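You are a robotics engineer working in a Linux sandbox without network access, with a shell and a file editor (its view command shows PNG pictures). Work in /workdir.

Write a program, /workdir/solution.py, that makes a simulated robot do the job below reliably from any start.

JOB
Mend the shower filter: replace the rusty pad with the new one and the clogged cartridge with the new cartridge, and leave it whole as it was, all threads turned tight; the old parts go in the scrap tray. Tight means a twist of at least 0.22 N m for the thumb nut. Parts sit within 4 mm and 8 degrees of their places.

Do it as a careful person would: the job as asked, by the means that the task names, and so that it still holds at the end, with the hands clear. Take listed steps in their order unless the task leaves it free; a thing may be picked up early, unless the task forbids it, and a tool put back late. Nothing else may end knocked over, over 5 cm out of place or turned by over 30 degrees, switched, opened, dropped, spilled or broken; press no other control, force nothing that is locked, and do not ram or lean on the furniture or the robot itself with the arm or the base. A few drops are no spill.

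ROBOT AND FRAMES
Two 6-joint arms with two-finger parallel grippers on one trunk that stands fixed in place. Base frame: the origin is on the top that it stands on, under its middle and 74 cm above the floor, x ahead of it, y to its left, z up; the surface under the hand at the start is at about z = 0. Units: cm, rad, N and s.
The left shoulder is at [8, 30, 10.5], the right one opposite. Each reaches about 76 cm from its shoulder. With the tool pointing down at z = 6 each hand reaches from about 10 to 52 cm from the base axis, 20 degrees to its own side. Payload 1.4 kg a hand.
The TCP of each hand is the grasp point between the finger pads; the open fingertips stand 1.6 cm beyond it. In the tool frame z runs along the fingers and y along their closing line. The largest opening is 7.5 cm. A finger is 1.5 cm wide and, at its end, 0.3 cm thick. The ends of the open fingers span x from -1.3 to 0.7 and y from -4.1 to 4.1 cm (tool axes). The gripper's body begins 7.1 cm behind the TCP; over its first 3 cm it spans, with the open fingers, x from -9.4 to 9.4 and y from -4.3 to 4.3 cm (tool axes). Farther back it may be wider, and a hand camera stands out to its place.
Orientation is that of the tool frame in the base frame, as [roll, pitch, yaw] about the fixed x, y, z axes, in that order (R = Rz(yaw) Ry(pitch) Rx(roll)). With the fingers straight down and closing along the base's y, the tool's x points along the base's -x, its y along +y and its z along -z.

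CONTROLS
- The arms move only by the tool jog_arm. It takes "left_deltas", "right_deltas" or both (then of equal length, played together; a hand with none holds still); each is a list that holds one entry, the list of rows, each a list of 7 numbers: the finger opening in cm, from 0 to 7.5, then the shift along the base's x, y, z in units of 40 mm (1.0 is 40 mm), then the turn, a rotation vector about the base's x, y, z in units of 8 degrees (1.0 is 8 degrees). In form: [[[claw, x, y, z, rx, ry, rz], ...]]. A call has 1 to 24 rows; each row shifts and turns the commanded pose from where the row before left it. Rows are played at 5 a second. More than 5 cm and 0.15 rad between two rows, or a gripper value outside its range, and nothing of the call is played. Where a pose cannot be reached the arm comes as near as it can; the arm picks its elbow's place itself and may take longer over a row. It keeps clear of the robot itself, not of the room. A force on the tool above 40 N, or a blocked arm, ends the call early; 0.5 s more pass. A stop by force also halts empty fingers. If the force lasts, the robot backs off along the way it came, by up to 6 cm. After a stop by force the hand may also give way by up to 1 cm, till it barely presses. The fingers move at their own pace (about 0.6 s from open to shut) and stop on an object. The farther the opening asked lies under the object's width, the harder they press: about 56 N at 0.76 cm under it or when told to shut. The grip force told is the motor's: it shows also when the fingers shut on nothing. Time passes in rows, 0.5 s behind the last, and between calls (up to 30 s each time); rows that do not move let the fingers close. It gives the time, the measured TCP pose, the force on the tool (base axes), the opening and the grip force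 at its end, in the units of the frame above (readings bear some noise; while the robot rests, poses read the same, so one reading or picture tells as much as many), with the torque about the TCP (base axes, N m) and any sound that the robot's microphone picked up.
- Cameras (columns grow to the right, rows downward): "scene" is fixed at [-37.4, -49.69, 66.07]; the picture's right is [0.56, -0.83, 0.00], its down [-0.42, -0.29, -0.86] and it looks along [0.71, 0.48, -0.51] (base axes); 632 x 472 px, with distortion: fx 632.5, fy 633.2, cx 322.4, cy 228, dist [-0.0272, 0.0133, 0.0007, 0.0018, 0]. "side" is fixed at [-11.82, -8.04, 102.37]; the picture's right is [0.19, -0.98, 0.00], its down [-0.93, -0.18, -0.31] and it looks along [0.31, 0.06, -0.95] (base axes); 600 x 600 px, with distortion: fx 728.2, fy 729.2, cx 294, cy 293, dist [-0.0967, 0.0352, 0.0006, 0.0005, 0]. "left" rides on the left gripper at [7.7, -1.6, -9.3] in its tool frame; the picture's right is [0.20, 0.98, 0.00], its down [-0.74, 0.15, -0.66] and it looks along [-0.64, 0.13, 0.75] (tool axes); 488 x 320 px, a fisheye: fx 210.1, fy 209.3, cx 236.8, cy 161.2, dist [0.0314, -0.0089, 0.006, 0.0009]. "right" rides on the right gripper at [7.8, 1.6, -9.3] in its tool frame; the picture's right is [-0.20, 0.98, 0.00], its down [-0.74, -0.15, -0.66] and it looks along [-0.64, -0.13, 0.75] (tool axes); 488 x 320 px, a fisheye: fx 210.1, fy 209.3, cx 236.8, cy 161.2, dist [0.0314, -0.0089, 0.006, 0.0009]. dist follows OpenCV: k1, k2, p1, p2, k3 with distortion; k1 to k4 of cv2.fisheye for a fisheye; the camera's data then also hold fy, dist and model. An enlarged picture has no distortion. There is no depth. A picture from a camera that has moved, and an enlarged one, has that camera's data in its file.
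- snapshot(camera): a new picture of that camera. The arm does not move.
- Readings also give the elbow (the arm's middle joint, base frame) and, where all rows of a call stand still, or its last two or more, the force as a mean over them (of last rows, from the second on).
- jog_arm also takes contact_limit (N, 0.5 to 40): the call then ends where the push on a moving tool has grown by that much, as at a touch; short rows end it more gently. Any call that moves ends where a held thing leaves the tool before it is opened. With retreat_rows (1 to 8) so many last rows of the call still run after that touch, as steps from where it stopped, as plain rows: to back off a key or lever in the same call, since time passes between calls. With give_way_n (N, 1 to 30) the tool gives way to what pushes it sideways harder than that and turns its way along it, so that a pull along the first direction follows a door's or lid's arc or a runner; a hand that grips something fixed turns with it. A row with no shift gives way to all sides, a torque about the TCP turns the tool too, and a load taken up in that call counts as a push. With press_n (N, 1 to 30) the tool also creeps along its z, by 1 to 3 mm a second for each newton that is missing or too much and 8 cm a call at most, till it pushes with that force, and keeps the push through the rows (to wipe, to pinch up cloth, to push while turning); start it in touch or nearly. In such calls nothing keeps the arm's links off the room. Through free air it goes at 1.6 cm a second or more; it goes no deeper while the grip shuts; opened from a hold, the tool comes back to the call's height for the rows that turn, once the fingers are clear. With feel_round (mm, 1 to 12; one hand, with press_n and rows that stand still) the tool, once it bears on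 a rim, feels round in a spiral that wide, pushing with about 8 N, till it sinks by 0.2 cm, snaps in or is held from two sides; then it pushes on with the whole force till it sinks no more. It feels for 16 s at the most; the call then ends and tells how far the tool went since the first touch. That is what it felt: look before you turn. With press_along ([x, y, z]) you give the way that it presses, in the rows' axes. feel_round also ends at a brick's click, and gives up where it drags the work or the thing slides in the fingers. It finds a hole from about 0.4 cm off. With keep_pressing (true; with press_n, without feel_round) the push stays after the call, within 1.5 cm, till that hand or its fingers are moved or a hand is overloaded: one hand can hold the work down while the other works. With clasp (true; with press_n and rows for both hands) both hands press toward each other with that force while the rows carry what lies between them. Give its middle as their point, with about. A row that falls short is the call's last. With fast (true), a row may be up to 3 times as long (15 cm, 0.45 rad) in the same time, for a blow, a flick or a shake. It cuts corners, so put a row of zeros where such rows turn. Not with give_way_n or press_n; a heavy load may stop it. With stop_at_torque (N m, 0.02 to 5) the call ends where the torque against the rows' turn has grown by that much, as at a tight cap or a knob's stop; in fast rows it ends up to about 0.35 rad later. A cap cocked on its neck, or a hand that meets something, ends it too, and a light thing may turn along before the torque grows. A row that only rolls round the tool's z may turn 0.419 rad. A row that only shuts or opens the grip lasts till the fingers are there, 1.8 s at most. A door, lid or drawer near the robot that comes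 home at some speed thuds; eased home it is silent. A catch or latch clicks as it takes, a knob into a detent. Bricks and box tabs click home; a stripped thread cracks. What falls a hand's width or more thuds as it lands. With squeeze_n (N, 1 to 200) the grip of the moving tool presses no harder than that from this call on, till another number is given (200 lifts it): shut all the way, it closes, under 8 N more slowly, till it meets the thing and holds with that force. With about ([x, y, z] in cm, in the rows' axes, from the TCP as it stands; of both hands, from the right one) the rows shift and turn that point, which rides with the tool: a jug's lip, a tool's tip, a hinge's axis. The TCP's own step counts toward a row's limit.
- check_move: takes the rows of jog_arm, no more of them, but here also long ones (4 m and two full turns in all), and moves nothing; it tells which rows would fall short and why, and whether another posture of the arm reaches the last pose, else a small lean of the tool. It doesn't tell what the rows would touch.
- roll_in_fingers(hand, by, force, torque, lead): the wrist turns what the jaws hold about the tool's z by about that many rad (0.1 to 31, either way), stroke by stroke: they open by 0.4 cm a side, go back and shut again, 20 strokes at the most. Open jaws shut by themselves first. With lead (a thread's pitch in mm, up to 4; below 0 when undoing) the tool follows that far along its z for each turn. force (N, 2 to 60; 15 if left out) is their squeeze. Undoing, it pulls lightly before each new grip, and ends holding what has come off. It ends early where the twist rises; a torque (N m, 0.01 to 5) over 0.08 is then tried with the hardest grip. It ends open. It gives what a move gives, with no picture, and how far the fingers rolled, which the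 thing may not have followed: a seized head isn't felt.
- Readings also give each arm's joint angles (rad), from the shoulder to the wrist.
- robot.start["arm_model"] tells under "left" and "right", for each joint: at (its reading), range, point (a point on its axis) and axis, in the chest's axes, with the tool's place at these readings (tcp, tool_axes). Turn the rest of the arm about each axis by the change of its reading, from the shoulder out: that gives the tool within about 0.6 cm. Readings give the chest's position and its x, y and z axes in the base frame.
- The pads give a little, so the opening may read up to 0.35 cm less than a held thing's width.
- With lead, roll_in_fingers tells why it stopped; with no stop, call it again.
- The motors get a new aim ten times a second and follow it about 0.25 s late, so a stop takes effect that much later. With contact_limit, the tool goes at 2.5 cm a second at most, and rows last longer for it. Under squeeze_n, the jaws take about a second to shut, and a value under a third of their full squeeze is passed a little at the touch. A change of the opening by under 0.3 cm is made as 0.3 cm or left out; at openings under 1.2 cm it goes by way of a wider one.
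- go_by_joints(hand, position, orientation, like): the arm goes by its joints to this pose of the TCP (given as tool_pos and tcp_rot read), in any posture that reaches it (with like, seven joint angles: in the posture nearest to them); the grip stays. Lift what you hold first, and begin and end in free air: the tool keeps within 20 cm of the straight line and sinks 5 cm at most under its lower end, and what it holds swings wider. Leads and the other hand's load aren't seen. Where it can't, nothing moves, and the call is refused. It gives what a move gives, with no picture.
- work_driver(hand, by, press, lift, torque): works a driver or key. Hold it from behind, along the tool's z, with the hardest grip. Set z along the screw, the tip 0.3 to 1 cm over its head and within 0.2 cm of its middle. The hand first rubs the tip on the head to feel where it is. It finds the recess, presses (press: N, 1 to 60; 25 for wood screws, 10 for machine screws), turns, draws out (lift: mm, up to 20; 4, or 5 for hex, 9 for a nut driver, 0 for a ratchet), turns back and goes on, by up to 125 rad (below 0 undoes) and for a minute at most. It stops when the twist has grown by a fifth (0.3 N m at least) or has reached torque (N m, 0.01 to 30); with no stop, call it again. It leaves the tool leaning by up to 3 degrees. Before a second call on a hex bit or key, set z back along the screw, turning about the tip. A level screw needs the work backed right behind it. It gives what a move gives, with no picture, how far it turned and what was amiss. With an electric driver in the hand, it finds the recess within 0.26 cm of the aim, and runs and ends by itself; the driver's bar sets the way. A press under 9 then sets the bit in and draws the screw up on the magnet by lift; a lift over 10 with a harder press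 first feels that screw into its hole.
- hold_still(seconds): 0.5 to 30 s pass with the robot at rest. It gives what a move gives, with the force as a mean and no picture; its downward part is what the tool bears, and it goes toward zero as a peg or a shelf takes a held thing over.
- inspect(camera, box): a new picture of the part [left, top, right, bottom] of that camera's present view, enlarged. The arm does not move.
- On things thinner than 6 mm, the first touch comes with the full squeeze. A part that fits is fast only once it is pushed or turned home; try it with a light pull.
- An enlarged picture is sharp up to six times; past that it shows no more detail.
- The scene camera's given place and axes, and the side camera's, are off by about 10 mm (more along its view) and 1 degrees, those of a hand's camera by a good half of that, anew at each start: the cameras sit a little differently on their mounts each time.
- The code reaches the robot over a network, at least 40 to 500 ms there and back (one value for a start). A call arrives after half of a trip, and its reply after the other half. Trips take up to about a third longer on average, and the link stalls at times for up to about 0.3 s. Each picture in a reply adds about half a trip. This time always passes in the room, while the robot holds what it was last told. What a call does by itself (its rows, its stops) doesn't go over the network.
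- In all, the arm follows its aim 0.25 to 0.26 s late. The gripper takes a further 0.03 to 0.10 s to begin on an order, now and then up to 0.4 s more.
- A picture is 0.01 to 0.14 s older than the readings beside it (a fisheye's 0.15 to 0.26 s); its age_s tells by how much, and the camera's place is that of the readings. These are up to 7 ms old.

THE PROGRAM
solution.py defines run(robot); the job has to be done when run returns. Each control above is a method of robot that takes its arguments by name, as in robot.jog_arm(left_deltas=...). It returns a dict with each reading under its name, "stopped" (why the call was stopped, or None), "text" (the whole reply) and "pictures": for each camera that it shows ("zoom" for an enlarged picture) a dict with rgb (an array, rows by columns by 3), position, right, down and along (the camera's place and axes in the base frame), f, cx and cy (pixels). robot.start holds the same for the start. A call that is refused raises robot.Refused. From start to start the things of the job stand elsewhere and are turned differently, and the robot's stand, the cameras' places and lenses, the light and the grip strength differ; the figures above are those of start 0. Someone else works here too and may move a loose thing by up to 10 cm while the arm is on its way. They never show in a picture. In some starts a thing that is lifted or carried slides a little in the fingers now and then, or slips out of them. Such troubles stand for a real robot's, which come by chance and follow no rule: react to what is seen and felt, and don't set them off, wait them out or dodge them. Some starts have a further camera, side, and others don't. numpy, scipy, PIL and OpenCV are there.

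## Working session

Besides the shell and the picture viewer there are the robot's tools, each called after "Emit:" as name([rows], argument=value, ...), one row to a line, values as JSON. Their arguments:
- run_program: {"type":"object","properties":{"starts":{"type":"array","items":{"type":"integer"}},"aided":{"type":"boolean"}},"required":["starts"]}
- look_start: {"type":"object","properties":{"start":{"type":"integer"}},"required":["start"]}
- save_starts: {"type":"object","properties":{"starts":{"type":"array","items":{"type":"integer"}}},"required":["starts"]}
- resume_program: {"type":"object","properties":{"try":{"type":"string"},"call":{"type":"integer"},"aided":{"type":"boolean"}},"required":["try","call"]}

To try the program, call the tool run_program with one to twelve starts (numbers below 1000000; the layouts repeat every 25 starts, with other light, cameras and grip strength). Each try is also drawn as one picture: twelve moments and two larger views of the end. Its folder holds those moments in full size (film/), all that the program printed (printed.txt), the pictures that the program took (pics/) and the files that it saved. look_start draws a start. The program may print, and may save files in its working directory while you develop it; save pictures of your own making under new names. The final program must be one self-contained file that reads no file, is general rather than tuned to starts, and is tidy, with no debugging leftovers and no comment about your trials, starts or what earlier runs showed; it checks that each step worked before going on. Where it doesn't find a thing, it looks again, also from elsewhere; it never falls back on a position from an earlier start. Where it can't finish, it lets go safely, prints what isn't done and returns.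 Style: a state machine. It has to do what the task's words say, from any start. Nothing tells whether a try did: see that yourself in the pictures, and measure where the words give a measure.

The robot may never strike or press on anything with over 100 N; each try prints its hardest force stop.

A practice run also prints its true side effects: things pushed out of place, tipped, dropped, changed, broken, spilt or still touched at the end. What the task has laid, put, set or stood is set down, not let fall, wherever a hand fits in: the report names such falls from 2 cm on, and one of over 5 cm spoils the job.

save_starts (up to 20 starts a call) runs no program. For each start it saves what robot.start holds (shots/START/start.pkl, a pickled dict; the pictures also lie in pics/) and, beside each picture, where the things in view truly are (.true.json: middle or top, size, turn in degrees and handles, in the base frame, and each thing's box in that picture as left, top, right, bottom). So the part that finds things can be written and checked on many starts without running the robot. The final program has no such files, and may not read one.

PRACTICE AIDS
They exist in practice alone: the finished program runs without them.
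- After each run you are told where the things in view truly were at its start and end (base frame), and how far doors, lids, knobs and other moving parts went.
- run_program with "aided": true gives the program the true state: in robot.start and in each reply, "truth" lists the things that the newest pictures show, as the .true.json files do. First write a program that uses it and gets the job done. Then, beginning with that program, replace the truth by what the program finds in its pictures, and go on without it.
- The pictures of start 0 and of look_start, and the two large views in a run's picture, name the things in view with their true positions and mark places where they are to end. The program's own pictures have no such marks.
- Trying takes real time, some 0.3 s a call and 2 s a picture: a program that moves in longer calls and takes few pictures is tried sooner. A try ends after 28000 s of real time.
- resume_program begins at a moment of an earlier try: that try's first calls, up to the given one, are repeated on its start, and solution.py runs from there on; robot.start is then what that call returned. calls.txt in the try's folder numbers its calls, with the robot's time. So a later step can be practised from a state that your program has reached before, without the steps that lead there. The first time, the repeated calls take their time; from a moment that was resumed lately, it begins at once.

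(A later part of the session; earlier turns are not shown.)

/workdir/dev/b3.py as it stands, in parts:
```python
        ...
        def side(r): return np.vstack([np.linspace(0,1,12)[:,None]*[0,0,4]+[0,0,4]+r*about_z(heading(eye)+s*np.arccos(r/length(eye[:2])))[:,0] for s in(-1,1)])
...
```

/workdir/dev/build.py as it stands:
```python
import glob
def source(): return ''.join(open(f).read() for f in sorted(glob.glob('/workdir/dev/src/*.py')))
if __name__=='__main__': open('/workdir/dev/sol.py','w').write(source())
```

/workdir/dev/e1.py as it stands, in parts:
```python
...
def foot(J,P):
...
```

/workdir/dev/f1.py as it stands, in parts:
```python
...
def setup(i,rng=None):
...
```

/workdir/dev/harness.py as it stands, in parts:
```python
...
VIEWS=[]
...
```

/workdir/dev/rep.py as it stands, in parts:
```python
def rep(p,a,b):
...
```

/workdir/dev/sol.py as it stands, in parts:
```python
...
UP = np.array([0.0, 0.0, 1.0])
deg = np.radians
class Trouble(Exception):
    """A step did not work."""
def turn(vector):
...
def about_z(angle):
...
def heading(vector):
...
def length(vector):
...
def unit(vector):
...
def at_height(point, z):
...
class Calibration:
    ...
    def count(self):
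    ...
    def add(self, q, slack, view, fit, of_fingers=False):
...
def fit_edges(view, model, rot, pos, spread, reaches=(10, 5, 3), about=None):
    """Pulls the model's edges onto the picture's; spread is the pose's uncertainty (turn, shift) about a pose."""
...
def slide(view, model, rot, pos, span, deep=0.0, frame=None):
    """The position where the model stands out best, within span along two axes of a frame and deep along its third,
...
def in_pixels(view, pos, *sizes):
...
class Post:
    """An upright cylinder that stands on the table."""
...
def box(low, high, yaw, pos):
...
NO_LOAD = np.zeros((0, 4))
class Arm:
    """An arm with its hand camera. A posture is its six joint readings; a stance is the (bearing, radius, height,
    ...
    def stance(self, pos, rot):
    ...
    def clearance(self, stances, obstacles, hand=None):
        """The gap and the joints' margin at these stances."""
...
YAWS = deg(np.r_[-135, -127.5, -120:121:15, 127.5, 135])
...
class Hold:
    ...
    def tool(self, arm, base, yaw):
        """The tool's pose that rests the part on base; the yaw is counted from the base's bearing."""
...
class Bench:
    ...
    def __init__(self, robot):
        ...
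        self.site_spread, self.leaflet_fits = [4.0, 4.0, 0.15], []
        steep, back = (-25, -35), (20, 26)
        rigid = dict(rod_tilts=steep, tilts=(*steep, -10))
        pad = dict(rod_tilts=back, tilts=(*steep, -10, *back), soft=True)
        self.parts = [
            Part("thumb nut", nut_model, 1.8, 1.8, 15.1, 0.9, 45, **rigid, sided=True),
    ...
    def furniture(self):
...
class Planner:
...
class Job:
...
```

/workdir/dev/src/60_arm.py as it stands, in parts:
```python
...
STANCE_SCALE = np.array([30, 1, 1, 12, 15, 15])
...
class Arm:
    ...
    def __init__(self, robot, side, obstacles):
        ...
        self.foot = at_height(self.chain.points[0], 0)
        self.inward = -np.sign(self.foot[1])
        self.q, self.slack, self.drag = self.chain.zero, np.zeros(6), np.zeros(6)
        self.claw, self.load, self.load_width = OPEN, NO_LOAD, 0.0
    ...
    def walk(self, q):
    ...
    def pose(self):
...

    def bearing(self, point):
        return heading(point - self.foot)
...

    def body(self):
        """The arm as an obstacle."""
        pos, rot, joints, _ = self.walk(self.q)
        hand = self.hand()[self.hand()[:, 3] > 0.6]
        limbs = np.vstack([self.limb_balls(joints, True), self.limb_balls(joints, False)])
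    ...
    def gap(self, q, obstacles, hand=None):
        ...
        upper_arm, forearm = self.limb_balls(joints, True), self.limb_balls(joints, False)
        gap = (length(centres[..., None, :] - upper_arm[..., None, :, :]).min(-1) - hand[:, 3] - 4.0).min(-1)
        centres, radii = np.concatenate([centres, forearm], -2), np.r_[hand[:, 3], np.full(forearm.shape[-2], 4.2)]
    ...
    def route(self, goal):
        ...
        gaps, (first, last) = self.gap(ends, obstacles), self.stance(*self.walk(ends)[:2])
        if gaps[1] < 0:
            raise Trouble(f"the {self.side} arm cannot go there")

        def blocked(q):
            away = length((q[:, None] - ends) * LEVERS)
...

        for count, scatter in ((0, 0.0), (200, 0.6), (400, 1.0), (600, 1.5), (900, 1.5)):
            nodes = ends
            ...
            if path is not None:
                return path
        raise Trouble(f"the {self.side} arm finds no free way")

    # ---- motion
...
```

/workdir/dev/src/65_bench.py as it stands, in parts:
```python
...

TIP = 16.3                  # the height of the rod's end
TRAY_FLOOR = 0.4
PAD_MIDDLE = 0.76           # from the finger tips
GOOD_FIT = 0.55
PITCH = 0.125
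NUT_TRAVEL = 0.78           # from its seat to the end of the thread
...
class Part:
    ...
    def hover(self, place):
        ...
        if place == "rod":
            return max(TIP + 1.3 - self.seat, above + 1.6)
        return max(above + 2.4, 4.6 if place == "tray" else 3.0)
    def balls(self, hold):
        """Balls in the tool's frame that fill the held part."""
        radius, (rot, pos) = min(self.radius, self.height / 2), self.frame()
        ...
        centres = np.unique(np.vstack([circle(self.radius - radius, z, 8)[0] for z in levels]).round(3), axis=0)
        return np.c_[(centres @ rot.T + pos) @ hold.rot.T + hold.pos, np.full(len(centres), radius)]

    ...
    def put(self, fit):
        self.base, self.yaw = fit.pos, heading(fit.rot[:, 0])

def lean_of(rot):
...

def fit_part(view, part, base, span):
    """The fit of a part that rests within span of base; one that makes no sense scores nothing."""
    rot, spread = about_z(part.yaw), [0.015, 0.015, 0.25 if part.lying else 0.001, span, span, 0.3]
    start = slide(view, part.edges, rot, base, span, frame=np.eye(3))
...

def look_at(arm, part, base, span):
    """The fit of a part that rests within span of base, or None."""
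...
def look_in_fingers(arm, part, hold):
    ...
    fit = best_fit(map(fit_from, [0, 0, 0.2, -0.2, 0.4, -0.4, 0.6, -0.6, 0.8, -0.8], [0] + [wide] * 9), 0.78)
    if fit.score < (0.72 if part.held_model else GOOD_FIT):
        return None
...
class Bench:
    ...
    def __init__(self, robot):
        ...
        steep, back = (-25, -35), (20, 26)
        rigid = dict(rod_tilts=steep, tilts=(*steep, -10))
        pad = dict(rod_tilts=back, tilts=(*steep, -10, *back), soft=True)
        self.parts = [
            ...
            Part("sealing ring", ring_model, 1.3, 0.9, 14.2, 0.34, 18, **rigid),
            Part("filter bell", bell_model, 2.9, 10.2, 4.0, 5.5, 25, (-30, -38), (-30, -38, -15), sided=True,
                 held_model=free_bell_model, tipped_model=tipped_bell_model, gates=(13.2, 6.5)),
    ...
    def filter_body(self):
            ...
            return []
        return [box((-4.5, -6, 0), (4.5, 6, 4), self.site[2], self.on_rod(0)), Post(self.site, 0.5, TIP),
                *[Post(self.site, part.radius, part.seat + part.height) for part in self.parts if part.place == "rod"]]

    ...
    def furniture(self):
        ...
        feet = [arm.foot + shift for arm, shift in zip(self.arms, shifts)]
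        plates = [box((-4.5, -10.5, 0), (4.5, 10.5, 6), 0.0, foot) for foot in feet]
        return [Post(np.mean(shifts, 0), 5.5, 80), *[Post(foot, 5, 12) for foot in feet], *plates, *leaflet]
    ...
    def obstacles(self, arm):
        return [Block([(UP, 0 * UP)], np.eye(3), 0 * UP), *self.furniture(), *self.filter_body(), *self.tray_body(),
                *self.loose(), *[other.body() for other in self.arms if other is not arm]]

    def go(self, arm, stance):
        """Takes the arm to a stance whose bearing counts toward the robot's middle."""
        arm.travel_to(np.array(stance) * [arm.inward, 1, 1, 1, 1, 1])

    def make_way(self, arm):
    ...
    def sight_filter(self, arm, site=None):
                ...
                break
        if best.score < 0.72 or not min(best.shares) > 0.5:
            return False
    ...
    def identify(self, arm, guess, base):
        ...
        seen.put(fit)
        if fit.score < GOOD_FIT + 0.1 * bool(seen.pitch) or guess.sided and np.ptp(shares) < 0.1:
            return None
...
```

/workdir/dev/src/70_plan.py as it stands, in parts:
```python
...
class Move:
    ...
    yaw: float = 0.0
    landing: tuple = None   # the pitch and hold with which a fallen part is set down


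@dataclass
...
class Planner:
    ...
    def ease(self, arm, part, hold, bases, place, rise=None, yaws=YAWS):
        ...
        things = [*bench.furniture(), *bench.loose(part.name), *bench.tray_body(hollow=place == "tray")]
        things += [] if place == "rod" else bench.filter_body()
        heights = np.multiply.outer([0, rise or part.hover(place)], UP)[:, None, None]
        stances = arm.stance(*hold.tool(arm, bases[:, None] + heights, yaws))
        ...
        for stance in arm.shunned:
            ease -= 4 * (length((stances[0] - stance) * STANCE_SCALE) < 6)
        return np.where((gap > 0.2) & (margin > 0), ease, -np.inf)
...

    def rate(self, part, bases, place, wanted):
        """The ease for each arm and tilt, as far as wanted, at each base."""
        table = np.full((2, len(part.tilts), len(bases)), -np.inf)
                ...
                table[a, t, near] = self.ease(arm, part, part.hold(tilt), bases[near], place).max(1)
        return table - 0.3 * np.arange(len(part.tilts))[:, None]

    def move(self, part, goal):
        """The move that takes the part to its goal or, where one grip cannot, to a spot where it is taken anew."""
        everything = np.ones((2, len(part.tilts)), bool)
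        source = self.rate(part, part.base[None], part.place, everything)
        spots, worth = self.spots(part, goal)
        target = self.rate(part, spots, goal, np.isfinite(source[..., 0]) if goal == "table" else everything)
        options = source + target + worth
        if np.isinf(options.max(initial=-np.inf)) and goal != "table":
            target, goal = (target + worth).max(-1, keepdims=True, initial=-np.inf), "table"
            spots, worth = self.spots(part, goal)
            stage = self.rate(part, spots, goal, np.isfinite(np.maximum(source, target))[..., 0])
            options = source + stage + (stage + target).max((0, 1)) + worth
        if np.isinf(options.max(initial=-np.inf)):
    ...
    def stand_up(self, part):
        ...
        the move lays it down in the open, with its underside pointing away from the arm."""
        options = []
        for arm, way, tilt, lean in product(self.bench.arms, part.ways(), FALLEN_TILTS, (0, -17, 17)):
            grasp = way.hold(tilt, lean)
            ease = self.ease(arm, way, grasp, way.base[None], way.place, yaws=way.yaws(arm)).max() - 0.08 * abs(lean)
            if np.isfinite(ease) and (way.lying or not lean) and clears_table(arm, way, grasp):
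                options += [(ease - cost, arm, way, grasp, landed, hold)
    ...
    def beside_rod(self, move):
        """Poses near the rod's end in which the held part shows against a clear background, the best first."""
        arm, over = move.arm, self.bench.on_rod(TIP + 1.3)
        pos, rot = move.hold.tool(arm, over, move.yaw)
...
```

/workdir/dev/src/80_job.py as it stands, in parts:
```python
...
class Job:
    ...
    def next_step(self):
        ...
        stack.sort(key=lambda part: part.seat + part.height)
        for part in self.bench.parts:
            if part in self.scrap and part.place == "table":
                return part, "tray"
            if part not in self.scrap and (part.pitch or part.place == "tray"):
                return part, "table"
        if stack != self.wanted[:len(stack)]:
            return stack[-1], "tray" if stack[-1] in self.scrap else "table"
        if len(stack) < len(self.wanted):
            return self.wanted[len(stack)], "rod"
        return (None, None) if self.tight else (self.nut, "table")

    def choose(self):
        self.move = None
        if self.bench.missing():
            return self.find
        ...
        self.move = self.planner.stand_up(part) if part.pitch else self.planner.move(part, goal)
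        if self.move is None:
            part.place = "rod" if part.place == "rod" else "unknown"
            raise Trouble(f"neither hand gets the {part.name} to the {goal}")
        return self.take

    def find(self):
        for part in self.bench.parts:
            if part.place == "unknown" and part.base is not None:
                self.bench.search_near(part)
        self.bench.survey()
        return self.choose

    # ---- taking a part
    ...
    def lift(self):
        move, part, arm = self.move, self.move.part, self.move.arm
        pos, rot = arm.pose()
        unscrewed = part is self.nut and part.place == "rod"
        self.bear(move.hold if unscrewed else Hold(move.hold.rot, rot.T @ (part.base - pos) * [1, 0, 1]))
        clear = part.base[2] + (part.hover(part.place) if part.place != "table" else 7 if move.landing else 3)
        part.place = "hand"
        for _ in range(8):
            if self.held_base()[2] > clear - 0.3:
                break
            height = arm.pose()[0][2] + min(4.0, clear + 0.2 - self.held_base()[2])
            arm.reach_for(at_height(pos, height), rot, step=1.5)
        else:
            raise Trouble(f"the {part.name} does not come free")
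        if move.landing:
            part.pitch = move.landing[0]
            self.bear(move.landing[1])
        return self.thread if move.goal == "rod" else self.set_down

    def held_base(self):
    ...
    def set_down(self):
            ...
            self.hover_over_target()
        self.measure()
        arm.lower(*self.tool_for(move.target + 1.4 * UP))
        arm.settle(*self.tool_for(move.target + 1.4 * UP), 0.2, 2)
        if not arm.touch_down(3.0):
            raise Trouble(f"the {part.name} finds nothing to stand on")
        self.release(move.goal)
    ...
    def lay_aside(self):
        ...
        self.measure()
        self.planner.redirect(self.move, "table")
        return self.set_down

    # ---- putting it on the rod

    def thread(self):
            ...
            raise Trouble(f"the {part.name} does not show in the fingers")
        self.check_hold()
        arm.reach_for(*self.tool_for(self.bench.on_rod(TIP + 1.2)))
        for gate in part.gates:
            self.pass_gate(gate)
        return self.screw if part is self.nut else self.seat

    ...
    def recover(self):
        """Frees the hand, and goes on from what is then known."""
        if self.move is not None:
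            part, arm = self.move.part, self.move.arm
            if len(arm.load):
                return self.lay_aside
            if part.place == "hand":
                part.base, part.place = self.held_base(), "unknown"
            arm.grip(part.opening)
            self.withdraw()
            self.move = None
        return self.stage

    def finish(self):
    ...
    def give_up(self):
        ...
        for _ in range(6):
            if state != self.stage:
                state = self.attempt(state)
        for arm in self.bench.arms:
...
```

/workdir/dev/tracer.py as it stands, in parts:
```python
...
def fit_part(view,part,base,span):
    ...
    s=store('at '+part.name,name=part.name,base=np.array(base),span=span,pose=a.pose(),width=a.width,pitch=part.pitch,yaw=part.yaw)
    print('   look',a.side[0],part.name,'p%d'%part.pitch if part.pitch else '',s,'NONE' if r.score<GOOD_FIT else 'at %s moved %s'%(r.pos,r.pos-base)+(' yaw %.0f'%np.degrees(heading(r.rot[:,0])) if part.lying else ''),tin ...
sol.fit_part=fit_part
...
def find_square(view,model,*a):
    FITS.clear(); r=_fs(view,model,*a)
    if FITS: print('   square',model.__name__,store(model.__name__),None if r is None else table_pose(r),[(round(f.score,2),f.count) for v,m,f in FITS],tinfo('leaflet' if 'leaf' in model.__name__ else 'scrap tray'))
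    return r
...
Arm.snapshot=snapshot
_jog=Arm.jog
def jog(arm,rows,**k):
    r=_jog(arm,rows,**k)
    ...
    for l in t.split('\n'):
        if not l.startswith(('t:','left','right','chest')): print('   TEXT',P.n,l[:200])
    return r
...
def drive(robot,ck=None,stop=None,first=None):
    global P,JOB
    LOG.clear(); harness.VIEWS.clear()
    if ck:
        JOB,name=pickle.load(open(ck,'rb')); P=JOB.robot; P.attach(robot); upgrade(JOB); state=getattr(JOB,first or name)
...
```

```bash
cd /workdir/dev; python3 - <<'E'
from rep import rep
# --- arm
rep('60_arm.py','''    def body(self):
        """The arm as an obstacle."""
        pos, rot, joints, _ = self.walk(self.q)
''','''    def body(self, q):
        """The arm as an obstacle."""
        pos, rot, joints, _ = self.walk(q)
''')
rep('60_arm.py',"- hand[:, 3] - 4.0).min(-1)","- hand[:, 3] - 4.7).min(-1)")
rep('60_arm.py','''        if gaps[1] < 0:
            raise Trouble(f"the {self.side} arm cannot go there")

''','''
''')
rep('60_arm.py','''        for count, scatter in ((0, 0.0), (200, 0.6), (400, 1.0), (600, 1.5), (900, 1.5)):''','''        for count, scatter in ((0, 0.0), (200, 0.6), (400, 1.0), (600, 1.5), (900, 1.5)) if gaps[1] > 0 else ():''')
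rep('60_arm.py','''                return path
        raise Trouble(f"the {self.side} arm finds no free way")''','''                return path
        self.shunned.append(last)
        raise Trouble(f"the {self.side} arm finds no free way")''')
# --- bench
rep('65_bench.py','''        """Balls in the tool's frame that fill the held part."""''','''        """Balls in the tool's frame that fill the held part, also where it would be after sliding down."""''')
rep('65_bench.py','''        return np.c_[(centres @ rot.T + pos) @ hold.rot.T + hold.pos, np.full(len(centres), radius)]''','''        centres = np.vstack([centres @ rot.T + pos - sunk * UP for sunk in (0, self.slip)])
        return np.c_[centres @ hold.rot.T + hold.pos, np.full(len(centres), radius)]''')
rep('65_bench.py','''        self.base, self.yaw = fit.pos, heading(fit.rot[:, 0])''','''        self.base, self.yaw = fit.pos + self.top / 2 * (fit.rot[:, 2] - UP), heading(fit.rot[:, 0])''')
rep('65_bench.py','''def fit_part(view, part, base, span):
    """The fit of a part that rests within span of base; one that makes no sense scores nothing."""
''','''def fit_level(view, part, base, span):
    """The fit of a part that rests level within span of base; one that makes no sense scores nothing."""
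''')
rep('65_bench.py','''def look_at(arm, part, base, span):''','''def fit_propped(view, part, base, span, lean):
    """The fit of a part that leans on something; only a very good one scores."""
    rot, sight = about_z(part.yaw) @ turn([0, lean, 0]), unit(view.eye - base)
    rise = max(0.0, 0.3 + part.size * abs(lean) - base[2])
    start = slide(view, part.edges, rot, base + part.top / 2 * (UP - rot[:, 2]) + rise * sight, span)
    reaches = in_pixels(view, start, 0.7, 0.4, 0.25, 0.16, 0.09)
    fit = fit_edges(view, part.edges, rot, start, [0.2, 0.2, 0.25 if part.lying else 0.001, 1.2, 1.2, 1.2], reaches)
    fit.score *= fit.score > 0.8 and fit.count > 50 and lean_of(fit.rot) < deg(35) and -0.5 < fit.pos[2] < 3.5
    return fit


def fit_part(view, part, base, span):
    level = fit_level(view, part, base, span)
    leans = (0, 0.3, -0.3) if level.score < SURE_FIT and part.base is not None else ()
    return best_fit([level, *(fit_propped(view, part, base, span, lean) for lean in leans)], 1.0)


def look_at(arm, part, base, span):''')
rep('65_bench.py','GOOD_FIT = 0.55\n','GOOD_FIT, SURE_FIT = 0.55, 0.72\n')
rep('65_bench.py','(0.72 if part.held_model else GOOD_FIT)','(SURE_FIT if part.held_model else GOOD_FIT)')
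rep('65_bench.py','if best.score < 0.72 or not','if best.score < SURE_FIT or not')
rep('65_bench.py','''        if fit.score < GOOD_FIT + 0.1 * bool(seen.pitch) or guess.sided and np.ptp(shares) < 0.1:''','''        least = SURE_FIT if guess.held_model else GOOD_FIT + 0.1 * bool(seen.pitch)
        if fit.score < least or guess.sided and np.ptp(shares) < 0.1:''')
rep('65_bench.py','''        rigid = dict(rod_tilts=steep, tilts=(*steep, -10))''','''        rigid = dict(rod_tilts=steep, tilts=(*steep, -10, 8, 26))''')
rep('65_bench.py','(-30, -38), (-30, -38, -15), sided','(-30, -38), (-30, -38, -15, 5, 26), sided')
rep('65_bench.py','tilts=(*steep, -10, *back), soft','tilts=(*steep, -10, *back, 5), soft')
rep('65_bench.py','''        return [box((-4.5, -6, 0), (4.5, 6, 4), self.site[2], self.on_rod(0)), Post(self.site, 0.5, TIP),
''','''        plate, ports = (box((-x, -y, 0), (x, y, z), self.site[2], self.on_rod(0)) for x, y, z in FILTER_BOXES)
        return [plate, ports, Post(self.site, 3.8, 4.1), Post(self.site, 0.5, TIP),
''')
rep('65_bench.py','TRAY_FLOOR = 0.4\n','FILTER_BOXES = (4.5, 5, 0.8), (1.4, 6.2, 3.6)\nTRAY_FLOOR = 0.4\n')
rep('65_bench.py','box((-4.5, -10.5, 0), (4.5, 10.5, 6), 0.0, foot)','box((-5, -11, 0), (5, 11, 6.5), 0.0, foot)')
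rep('65_bench.py','*[other.body() for other','*[other.body(other.q) for other')
rep('65_bench.py','''    def go(self, arm, stance):
        """Takes the arm to a stance whose bearing counts toward the robot's middle."""
        arm.travel_to(np.array(stance) * [arm.inward, 1, 1, 1, 1, 1])
''','''    def resting_arms(self, but):
        return [arm.body(arm.posture(arm.mirrored(REST))) for arm in self.arms if arm is not but]

    def go(self, arm, stance):
        arm.travel_to(arm.mirrored(stance))
''')
rep('60_arm.py','''    def bearing(self, point):''','''    def mirrored(self, stance):
        """A stance whose bearing counts toward the robot's middle, for this arm."""
        return np.array(stance) * [-np.sign(self.foot[1]), 1, 1, 1, 1, 1]

    def bearing(self, point):''')
rep('60_arm.py','''        self.inward = -np.sign(self.foot[1])
''','')
# --- planner
rep('70_plan.py','''        things += [] if place == "rod" else bench.filter_body()
''','''        things += bench.resting_arms(arm) + ([] if place == "rod" else bench.filter_body())
''')
rep('70_plan.py','''(stances[0] - stance) * STANCE_SCALE) < 6)''','''(stances[0] - stance) * STANCE_SCALE * [1, 1, 0, 1, 1, 1]) < 6)''')
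rep('70_plan.py','''        everything = np.ones((2, len(part.tilts)), bool)
        source = self.rate(part, part.base[None], part.place, everything)
        spots, worth = self.spots(part, goal)
        target = self.rate(part, spots, goal, np.isfinite(source[..., 0]) if goal == "table" else everything)
        options = source + target + worth
        if np.isinf(options.max(initial=-np.inf)) and goal != "table":
            target, goal = (target + worth).max(-1, keepdims=True, initial=-np.inf), "table"
            spots, worth = self.spots(part, goal)
            stage = self.rate(part, spots, goal, np.isfinite(np.maximum(source, target))[..., 0])
''','''        return self.move_with_ease(part, goal, -1.0) or self.move_with_ease(part, goal, -np.inf)

    def move_with_ease(self, part, goal, least):
        everything = np.ones((2, len(part.tilts)), bool)
        source = self.rate(part, part.base[None], part.place, everything, least)
        spots, worth = self.spots(part, goal)
        target = self.rate(part, spots, goal, np.isfinite(source[..., 0]) if goal == "table" else everything)
        options = source + target + worth
        if np.isinf(options.max(initial=-np.inf)) and goal != "table" and np.isfinite(source.max()):
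            target, goal = (target + worth).max(-1, keepdims=True, initial=-np.inf), "table"
            spots, worth = self.spots(part, goal)
            stage = self.rate(part, spots, goal, np.isfinite(np.maximum(source, target))[..., 0], least + 1)
''')
rep('70_plan.py','''    def rate(self, part, bases, place, wanted):
        """The ease for each arm and tilt, as far as wanted, at each base."""''','''    def rate(self, part, bases, place, wanted, least=-np.inf):
        """The ease for each arm and tilt, as far as wanted, at each base; one under least does not count."""''')
rep('70_plan.py','''        return table - 0.3 * np.arange(len(part.tilts))[:, None]''','''        return np.where(table < least, -np.inf, table) - 0.3 * np.arange(len(part.tilts))[:, None]''')
rep('70_plan.py','''        options = []
        for arm, way, tilt, lean in product(self.bench.arms, part.ways(), FALLEN_TILTS, (0, -17, 17)):
            grasp = way.hold(tilt, lean)
            ease = self.ease(arm, way, grasp, way.base[None], way.place, yaws=way.yaws(arm)).max() - 0.08 * abs(lean)
''','''        grips = [part.grip] + [grip for grip in (0.6 * part.grip, 1.35 * part.grip) if grip + 2 < part.height]
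        ways, options = [replace(way, grip=grip) for way in part.ways() for grip in grips], []
        for arm, way, tilt, lean in product(self.bench.arms, ways, FALLEN_TILTS, (0, -17, 17)):
            grasp = way.hold(tilt, lean)
            ease = self.ease(arm, way, grasp, way.base[None], way.place, yaws=way.yaws(arm)).max()
            ease -= 0.08 * abs(lean) + 0.7 * abs(way.grip - part.grip)
''')
rep('70_plan.py','''    landing: tuple = None   # the pitch and hold with which a fallen part is set down
''','''    landing: tuple = None   # the pitch and hold with which a fallen part is set down
    wary: bool = False      # whether the hold is in doubt
''')
# --- job
rep('80_job.py','''        for part in self.bench.parts:
            if part.place == "unknown" and part.base is not None:
                self.bench.search_near(part)
        self.bench.survey()
        return self.choose
''','''        for part in self.bench.parts:
            if part.place == "unknown" and part.base is not None:
                self.bench.search_near(part)
        self.bench.survey()
        return self.choose

    def review(self):
        """Sees all loose parts anew, since whatever went wrong may have moved them."""
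        loose = [part for part in self.bench.parts if part.place == "table"]
        self.find()
        for part in loose:
            self.bench.search_near(part)
        return self.choose
''')
rep('80_job.py','''        clear = part.base[2] + (part.hover(part.place) if part.place != "table" else 7 if move.landing else 3)
        part.place = "hand"
        for _ in range(8):
            if self.held_base()[2] > clear - 0.3:
                break
            height = arm.pose()[0][2] + min(4.0, clear + 0.2 - self.held_base()[2])
            arm.reach_for(at_height(pos, height), rot, step=1.5)
        else:
            raise Trouble(f"the {part.name} does not come free")
        if move.landing:
            part.pitch = move.landing[0]
            self.bear(move.landing[1])
        return self.thread if move.goal == "rod" else self.set_down
''','''        clear = part.base[2] + max(part.hover(part.place), 7 if move.landing else 0)
        may_catch, part.place = part.place == "rod" and part.slip > OVER_TIP, "hand"
        self.raise_to(clear, pos, rot)
        if may_catch and self.measure():
            self.raise_to(clear, pos, rot)
        if move.landing:
            part.pitch = move.landing[0]
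            self.bear(move.landing[1])
        return self.thread if move.goal == "rod" else self.set_down

    def raise_to(self, height, pos, rot):
        """Takes the hand straight up from this pose, a stretch at a time, till the part's base is at the height."""
        arm = self.move.arm
        for _ in range(8):
            short = height - self.held_base()[2]
            if short < 0.3:
                return
            arm.reach_for(at_height(pos, arm.pose()[0][2] + min(4.0, short + 0.2)), rot, step=1.5)
        raise Trouble(f"the {self.move.part.name} does not come free")
''')
rep('65_bench.py','max(TIP + 1.3 - self.seat, above + 1.6)','max(TIP + OVER_TIP - self.seat, above + 1.6)')
rep('65_bench.py','''TIP = 16.3                  # the height of the rod's end
''','''TIP = 16.3                  # the height of the rod's end
OVER_TIP = 1.3              # how far above it a part is carried
''')
rep('70_plan.py','on_rod(TIP + 1.3)','on_rod(TIP + OVER_TIP)')
rep('80_job.py','''        self.measure()
        arm.lower(*self.tool_for(move.target + 1.4 * UP))
        arm.settle(*self.tool_for(move.target + 1.4 * UP), 0.2, 2)
        if not arm.touch_down(3.0):
''','''        above = 1.4 if self.measure() and not move.wary else 1.4 + part.slip
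        arm.lower(*self.tool_for(move.target + above * UP))
        arm.settle(*self.tool_for(move.target + above * UP), 0.2, 2)
        if not arm.touch_down(above + max(1.6, part.tips()[2])):
''')
rep('80_job.py','''        self.planner.redirect(self.move, "table")
        return self.set_down
''','''        self.planner.redirect(self.move, "table")
        self.move.wary = True
        return self.set_down
''')
rep('80_job.py','''        move, part, arm = self.move, self.move.part, self.move.arm
        move.yaw = self.planner.best_yaw(arm, part, move.hold, self.bench.on_rod(part.seat), "rod")
''','''        move, part, arm, expected = self.move, self.move.part, self.move.arm, self.move.hold
        move.yaw = self.planner.best_yaw(arm, part, move.hold, self.bench.on_rod(part.seat), "rod")
''')
rep('80_job.py','''        self.check_hold()
        arm.reach_for(*self.tool_for(self.bench.on_rod(TIP + 1.2)))
''','''        self.check_hold()
        if length(move.hold.pos - expected.pos) > 0.9:
            return self.thread
        arm.reach_for(*self.tool_for(self.bench.on_rod(TIP + OVER_TIP)))
''')
rep('80_job.py','''        if self.move is not None:
            part, arm = self.move.part, self.move.arm
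            if len(arm.load):
                return self.lay_aside
            if part.place == "hand":
                part.base, part.place = self.held_base(), "unknown"
            arm.grip(part.opening)
            self.withdraw()
            self.move = None
        return self.stage
''','''        if self.move is None:
            return self.stage
        part, arm = self.move.part, self.move.arm
        if len(arm.load):
            return self.lay_aside
        if part.place == "hand":
            part.base, part.place = self.held_base(), "unknown"
        arm.grip(part.opening)
        self.withdraw()
        self.move = None
        return self.review
''')
rep('80_job.py','''            if state != self.stage:
''','''            if state not in (self.stage, self.review):
''')
E
python3 build.py; awk 'length>120{print FILENAME": "FNR}' src/*.py; cat f1.py | head -60
```

```text
import sys,time
from sol import *
from truth import *
np.set_printoptions(precision=1,suppress=True,linewidth=200)
class R:
    def __init__(s,i): s.start=start(i)
def setup(i,rng=None):
    T=truth(i); b=Bench(R(i)); c=lambda n: np.array(T[n]['centre'])*[1,1,0]
    b.site=c('filter bell'); b.tray=at_height(c('scrap tray'),deg(T['scrap tray']['yaw'])); b.leaflet=at_height(c('leaflet'),deg(T['leaflet']['yaw']+90))
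    for p in b.parts[6:]: p.base,p.place=c(p.name),'table'
    b.fix_site()
    if rng is not None:
        for a in b.arms: a.calibration.values=rng.normal(0,1,33)*a.calibration.SPREAD*np.repeat([.5,.5,.6,.6,1.1,1,1,.7,.7,.7,.7],3)
    return b
def simulate(i,seed,verbose=False):
    b=setup(i,np.random.default_rng(seed*100+i)); P=Planner(b); nut,ring,bell,disc,oc,op,npad,nc=b.parts; out=[]; bad=[]
    P.keep_room_for(bell); n=0
    for a in b.arms: P.working_stances(a)
    for part,goal in [(nut,'table'),(ring,'table'),(bell,'table'),(disc,'table'),(oc,'tray'),(op,'tray'),(npad,'rod'),(nc,'rod'),(disc,'rod'),(bell,'rod'),(ring,'rod'),(nut,'rod')]:
        for k in range(4):
            m=P.move(part,goal); n+=1
            if m is None or k==3: bad.append('!!!'+part.name+'>'+goal); part.place=goal; part.base=np.array([90,90,0.]); break
            e0=P.ease(m.arm,part,m.hold,part.base[None],part.place)[0]; e1=P.ease(m.arm,part,m.hold,m.target[None],m.goal)[0]
            tilt=round(np.degrees(m.arm.stance(*m.hold.tool(m.arm,part.base,0.))[4]))
            s='%s%s:%s%d(%.0f/%.1f,%.0f/%.1f)'%(part.name.split()[0][0],part.name.split()[1][:3],m.arm.side[0],tilt,np.degrees(YAWS[e0.argmax()]),e0.max(),np.degrees(YAWS[e1.argmax()]),e1.max())+('>%.0f,%.0f'%tuple(m.target[:2]) if m.goal=='table' else '')
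            if part is nut: k_=P.stroke(m.arm,nut,m.hold); s+=str(round(np.degrees(k_.span)))
            if min(e0.max(),e1.max())<1 or part is nut and k_.span<1: bad.append(s)
            out.append(s); part.base,part.place=m.target,m.goal
            if m.goal==goal: break
    if bad or verbose: print(i,seed,b.site[:2],n,' '.join(out if verbose else bad),flush=True)
if __name__=='__main__':
  for seed in eval(sys.argv[2]):
    for i in eval(sys.argv[1]): simulate(i,seed,len(sys.argv)>3)
```

```bash
cd /workdir/dev; cat >> tracer.py <<'E'
# ---- practice only: drop parts on purpose in mid-carry
DROP=dict(p=0,at=None,left=0,rng=None)
_lift=Job.lift
def lift(job):
    D=DROP; D['at']=None
    if D['p'] and D['left'] and not job.move.landing and D['rng'].random()<D['p']*(2 if job.move.part.height>5 else 1):
        D['at']=D['rng'].uniform(4,22)+(job.move.part.hover('rod') if job.move.part.place=='rod' else 0)*.8
    return _lift(job)
lift.__name__='lift'; Job.lift=lift
_jog2=Arm.jog
def jog2(arm,rows,**k):
    D=DROP
    if D['at'] is None or not len(arm.load): return _jog2(arm,rows,**k)
    rows=np.array(rows); way=np.cumsum(length(rows[:,:3]))
    if way[-1]<D['at']: D['at']-=way[-1]; return _jog2(arm,rows,**k)
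    i=int(np.argmax(way>=D['at'])); D['at']=None; D['left']-=1; rows=np.vstack([rows[:i+3],np.zeros((6,6))])
    R=[[float(min(7.5,arm.width+1.2)) if i<=j<i+3 else 0.,*map(float,r[:3]/4),*map(float,r[3:]/deg(8))] for j,r in enumerate(rows)]
    for j in range(0,len(R),24): arm.note(arm.robot.jog_arm(**{arm.side+'_deltas':[R[j:j+24]]}))
    arm.load=NO_LOAD; both('DROPPED',JOB.move.part.name,'from',JOB.held_base().round()); raise Trouble('dropped')
Arm.jog=jog2
def dropping(robot,p=.25,n=3):
    global MAXSET; MAXSET=10
    DROP.update(p=p,left=n,at=None,rng=np.random.default_rng(int(robot.start['pictures']['left']['rgb'].sum())))
    drive(robot,stop=lambda j,n: n=='screw')
E
python3 - <<'E'
s=open('/workdir/dev/tracer.py').read()
s=s.replace("""(' yaw %.0f'%np.degrees(heading(r.rot[:,0])) if part.lying else ''),tinfo""","""(' yaw %.0f'%np.degrees(heading(r.rot[:,0])) if part.lying else '')+(' LEAN %.0f'%np.degrees(lean_of(r.rot)) if lean_of(r.rot)>.07 else ''),tinfo""")
s=s.replace("""if not l.startswith(('t:','left','right','chest')): print""","""if not l.startswith(('t:','left','right','chest')) and l not in SAID: SAID.add(l); print""").replace("_jog=Arm.jog\n","_jog=Arm.jog; SAID=set()\n").replace("    LOG.clear(); harness.VIEWS.clear()\n    if ck","    LOG.clear(); harness.VIEWS.clear(); SAID.clear()\n    if ck")
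s=s.replace("[(round(f.score,2),f.count)","[(round(float(f.score),2),f.count)")
open('/workdir/dev/tracer.py','w').write(s)
E
(time python3 f1.py "range(0,13)" "[0]") > /tmp/a.txt 2>&1 & python3 f1.py "range(13,25)" "[0]"; wait; cat /tmp/a.txt
```

```text
17 0 [18.5 10. ] 13 rpad:l26(-135/-1.9,-105/1.3)>8,10 npad:l26(75/0.9,-135/-1.9)

real	2m18.119s
user	2m4.322s
sys	0m11.542s
```

```bash
cd /workdir/dev; cat > f6.py <<'E'
from f1 import *
for seed in range(5):
    b=setup(17,np.random.default_rng(seed*100+17)); P=Planner(b); op=b.parts[5]
    out=[]
    for arm in b.arms:
        for tilt in (20,26):
            h=op.hold(tilt); st=arm.stance(*h.tool(arm,op.base+np.multiply.outer([0,op.hover('rod')],UP)[:,None],YAWS))
            g,m=arm.clearance(st,b.furniture()+b.resting_arms(arm),arm.hand(op.opening,NO_LOAD)); g=g.min(0); m=m.min(0)
            out+=['%s%d/%.0f:%.1f/%.2f'%(arm.side[0],tilt,np.degrees(y),gg,mm) for y,gg,mm in zip(YAWS,g,m) if mm>-.02 and gg>-.5]
    print(seed,' '.join(out))
E
python3 f6.py; python3 f1.py "[17]" "range(1,5)"
```

```text
0 l26/-135:1.2/0.01 l26/135:4.1/-0.01 r26/-120:4.1/-0.01
1 l20/-135:1.9/0.04 l20/-128:1.2/0.00 l20/128:4.3/0.01 l20/135:3.5/0.00 l26/-135:1.4/0.08 l26/-128:-0.0/0.03 l26/120:3.6/-0.00 l26/128:4.3/0.04 l26/135:3.5/0.08 r20/-128:5.4/0.01 r20/-120:4.7/0.03 r26/-128:4.8/0.03 r26/-120:4.1/0.11
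2 l20/-135:2.2/-0.01 l20/135:4.0/-0.00 l26/-135:1.6/0.04 l26/-128:0.2/-0.01 l26/128:4.3/-0.01 l26/135:4.1/0.04 r20/-128:5.4/0.01 r20/-120:4.7/0.01 r26/-128:4.8/0.03 r26/-120:4.1/0.09
3 l20/-135:1.1/-0.01 l20/135:2.9/0.00 l26/-135:1.0/0.03 l26/-128:0.3/-0.01 l26/128:3.5/-0.00 l26/135:3.0/0.04 r20/-128:5.4/0.05 r20/-120:4.7/0.00 r26/-128:4.8/0.07 r26/-120:4.1/0.08
4 l20/-135:1.7/-0.00 l26/-135:1.6/0.05 l26/-128:0.9/0.00 l26/135:4.5/0.02 r20/-120:4.7/0.08 r26/-120:4.1/0.11 r26/-105:3.0/-0.01
```

```bash
cd /workdir/dev; python3 - <<'E'
from rep import rep
rep('65_bench.py','''        steep, back = (-25, -35), (20, 26)
        rigid = dict(rod_tilts=steep, tilts=(*steep, -10, 8, 26))
        pad = dict(rod_tilts=back, tilts=(*steep, -10, *back, 5), soft=True)
''','''        rigid = dict(rod_tilts=(-25, -35), tilts=(-25, -35, -10, 8, 26))
        pad = dict(rod_tilts=(20, 26, 31), tilts=(-25, 20, 26, -10, -35, 5, 31), soft=True)
''')
E
python3 build.py; python3 f1.py "[17]" "range(0,1)" v; cat > /workdir/solution.py <<'E'
import sys; sys.path.insert(0,'/workdir/dev')
import tracer
def run(robot): tracer.dropping(robot)
E
cp /workdir/solution.py dropsol.py; cp sol.py /workdir/solution.py
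```

```text
17 0 [18.5 10. ] 13 tnut:l-25(0/5.1,-45/5.2)>26,-1090 srin:r-25(0/5.3,45/5.3)>26,-21 fbel:r-38(0/5.5,0/5.5)>32,-35 sdis:l-25(0/5.3,-60/3.5)>18,24 ccar:l-35(15/5.4,-30/4.8) rpad:l31(135/1.1,-105/2.5)>8,10 rpad:l-25(-45/3.5,-45/3.4) npad:r31(-120/-0.3,-120/3.4) ncar:r-35(75/5.1,0/5.5) sdis:l-25(-60/3.5,0/5.3) fbel:r-38(0/5.5,0/5.5) srin:r-25(45/5.3,0/5.3) tnut:l-35(30/5.3,0/5.5)90
```

Emit:
run_program(starts=[103,119])

```text
start 103: the program ran to its end; ended at 1398 s after 719 calls; force stops 0; side effects: none; picture: runs/038_start103/film.png
truly, at the start (base frame, cm): new pad middle [12.2, -20.1, 1.0], turned -126.0 degrees; new cartridge middle [24.6, -20.0, 3.0], turned 17.0 degrees; spreader disc middle [23.5, -5.0, 12.6], turned -90.0 degrees; filter bell middle [23.5, -5.0, 9.1], turned -90.0 degrees; sealing ring middle [23.5, -5.0, 14.6], turned -90.0 degrees; thumb nut middle [23.5, -5.0, 16.0], turned -90.0 degrees; rusty pad middle [23.5, -5.0, 5.0], turned -90.0 degrees; clogged cartridge middle [23.5, -5.0, 9.0], turned -90.0 degrees; scrap tray top [23.4, 31.0, 0.4], turned -106.0 degrees; scrap tray middle [23.4, 31.0, 1.5], turned -106.0 degrees; leaflet middle [53.9, -15.6, 13.3], turned -71.0 degrees
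truly, at the end (base frame, cm): new pad middle [23.6, -5.0, 5.0], turned 40.0 degrees; new cartridge middle [23.6, -5.0, 9.0], turned 0.0 degrees; spreader disc middle [23.6, -5.1, 12.6], turned -89.0 degrees; filter bell middle [23.5, -5.1, 9.1], turned -95.0 degrees; sealing ring middle [23.5, -5.1, 14.7], turned -123.0 degrees; thumb nut middle [23.5, -5.0, 16.0], turned -143.0 degrees; rusty pad middle [22.9, 27.8, 1.4], turned -76.0 degrees; clogged cartridge middle [24.4, 34.3, 3.4], turned 51.0 degrees; scrap tray top [23.4, 31.0, 0.4], turned -106.0 degrees; scrap tray middle [23.4, 31.0, 1.5], turned -106.0 degrees; leaflet middle [53.9, -15.6, 13.3], turned -71.0 degrees
thread: the right hand has lost its load
The filter is mended.

start 119: the program ran to its end; ended at 1203 s after 692 calls; force stops 0; side effects: none; picture: runs/038_start119/film.png
truly, at the start (base frame, cm): new pad middle [21.0, -16.9, 1.0], turned -85.0 degrees; new cartridge middle [20.8, -40.8, 3.0], turned -27.0 degrees; spreader disc middle [23.5, -5.0, 12.6], turned -90.0 degrees; filter bell middle [23.5, -5.0, 9.1], turned -90.0 degrees; sealing ring middle [23.5, -5.0, 14.6], turned -90.0 degrees; thumb nut middle [23.5, -5.0, 16.0], turned -90.0 degrees; rusty pad middle [23.5, -5.0, 5.0], turned -90.0 degrees; clogged cartridge middle [23.5, -5.0, 9.0], turned -90.0 degrees; scrap tray top [29.1, 17.7, 0.4], turned -91.0 degrees; scrap tray middle [29.1, 17.7, 1.5], turned -91.0 degrees; leaflet middle [50.1, 7.2, 13.3], turned -88.0 degrees
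truly, at the end (base frame, cm): new pad middle [23.5, -5.0, 5.0], turned 172.0 degrees; new cartridge middle [23.5, -5.1, 9.0], turned -7.0 degrees; spreader disc middle [23.5, -5.1, 12.6], turned -91.0 degrees; filter bell middle [23.5, -5.0, 9.1], turned -89.0 degrees; sealing ring middle [23.5, -5.1, 14.7], turned -78.0 degrees; thumb nut middle [23.5, -5.0, 16.0], turned -113.0 degrees; rusty pad middle [29.4, 21.1, 1.4], turned -152.0 degrees; clogged cartridge middle [29.1, 14.2, 3.4], turned -121.0 degrees; scrap tray top [29.1, 17.7, 0.4], turned -91.0 degrees; scrap tray middle [29.1, 17.7, 1.5], turned -91.0 degrees
The filter is mended.
```

```bash
cd /workdir/dev; cp sol.py sol_038.py; cp dropsol.py /workdir/solution.py
```

```text
(no output)
```

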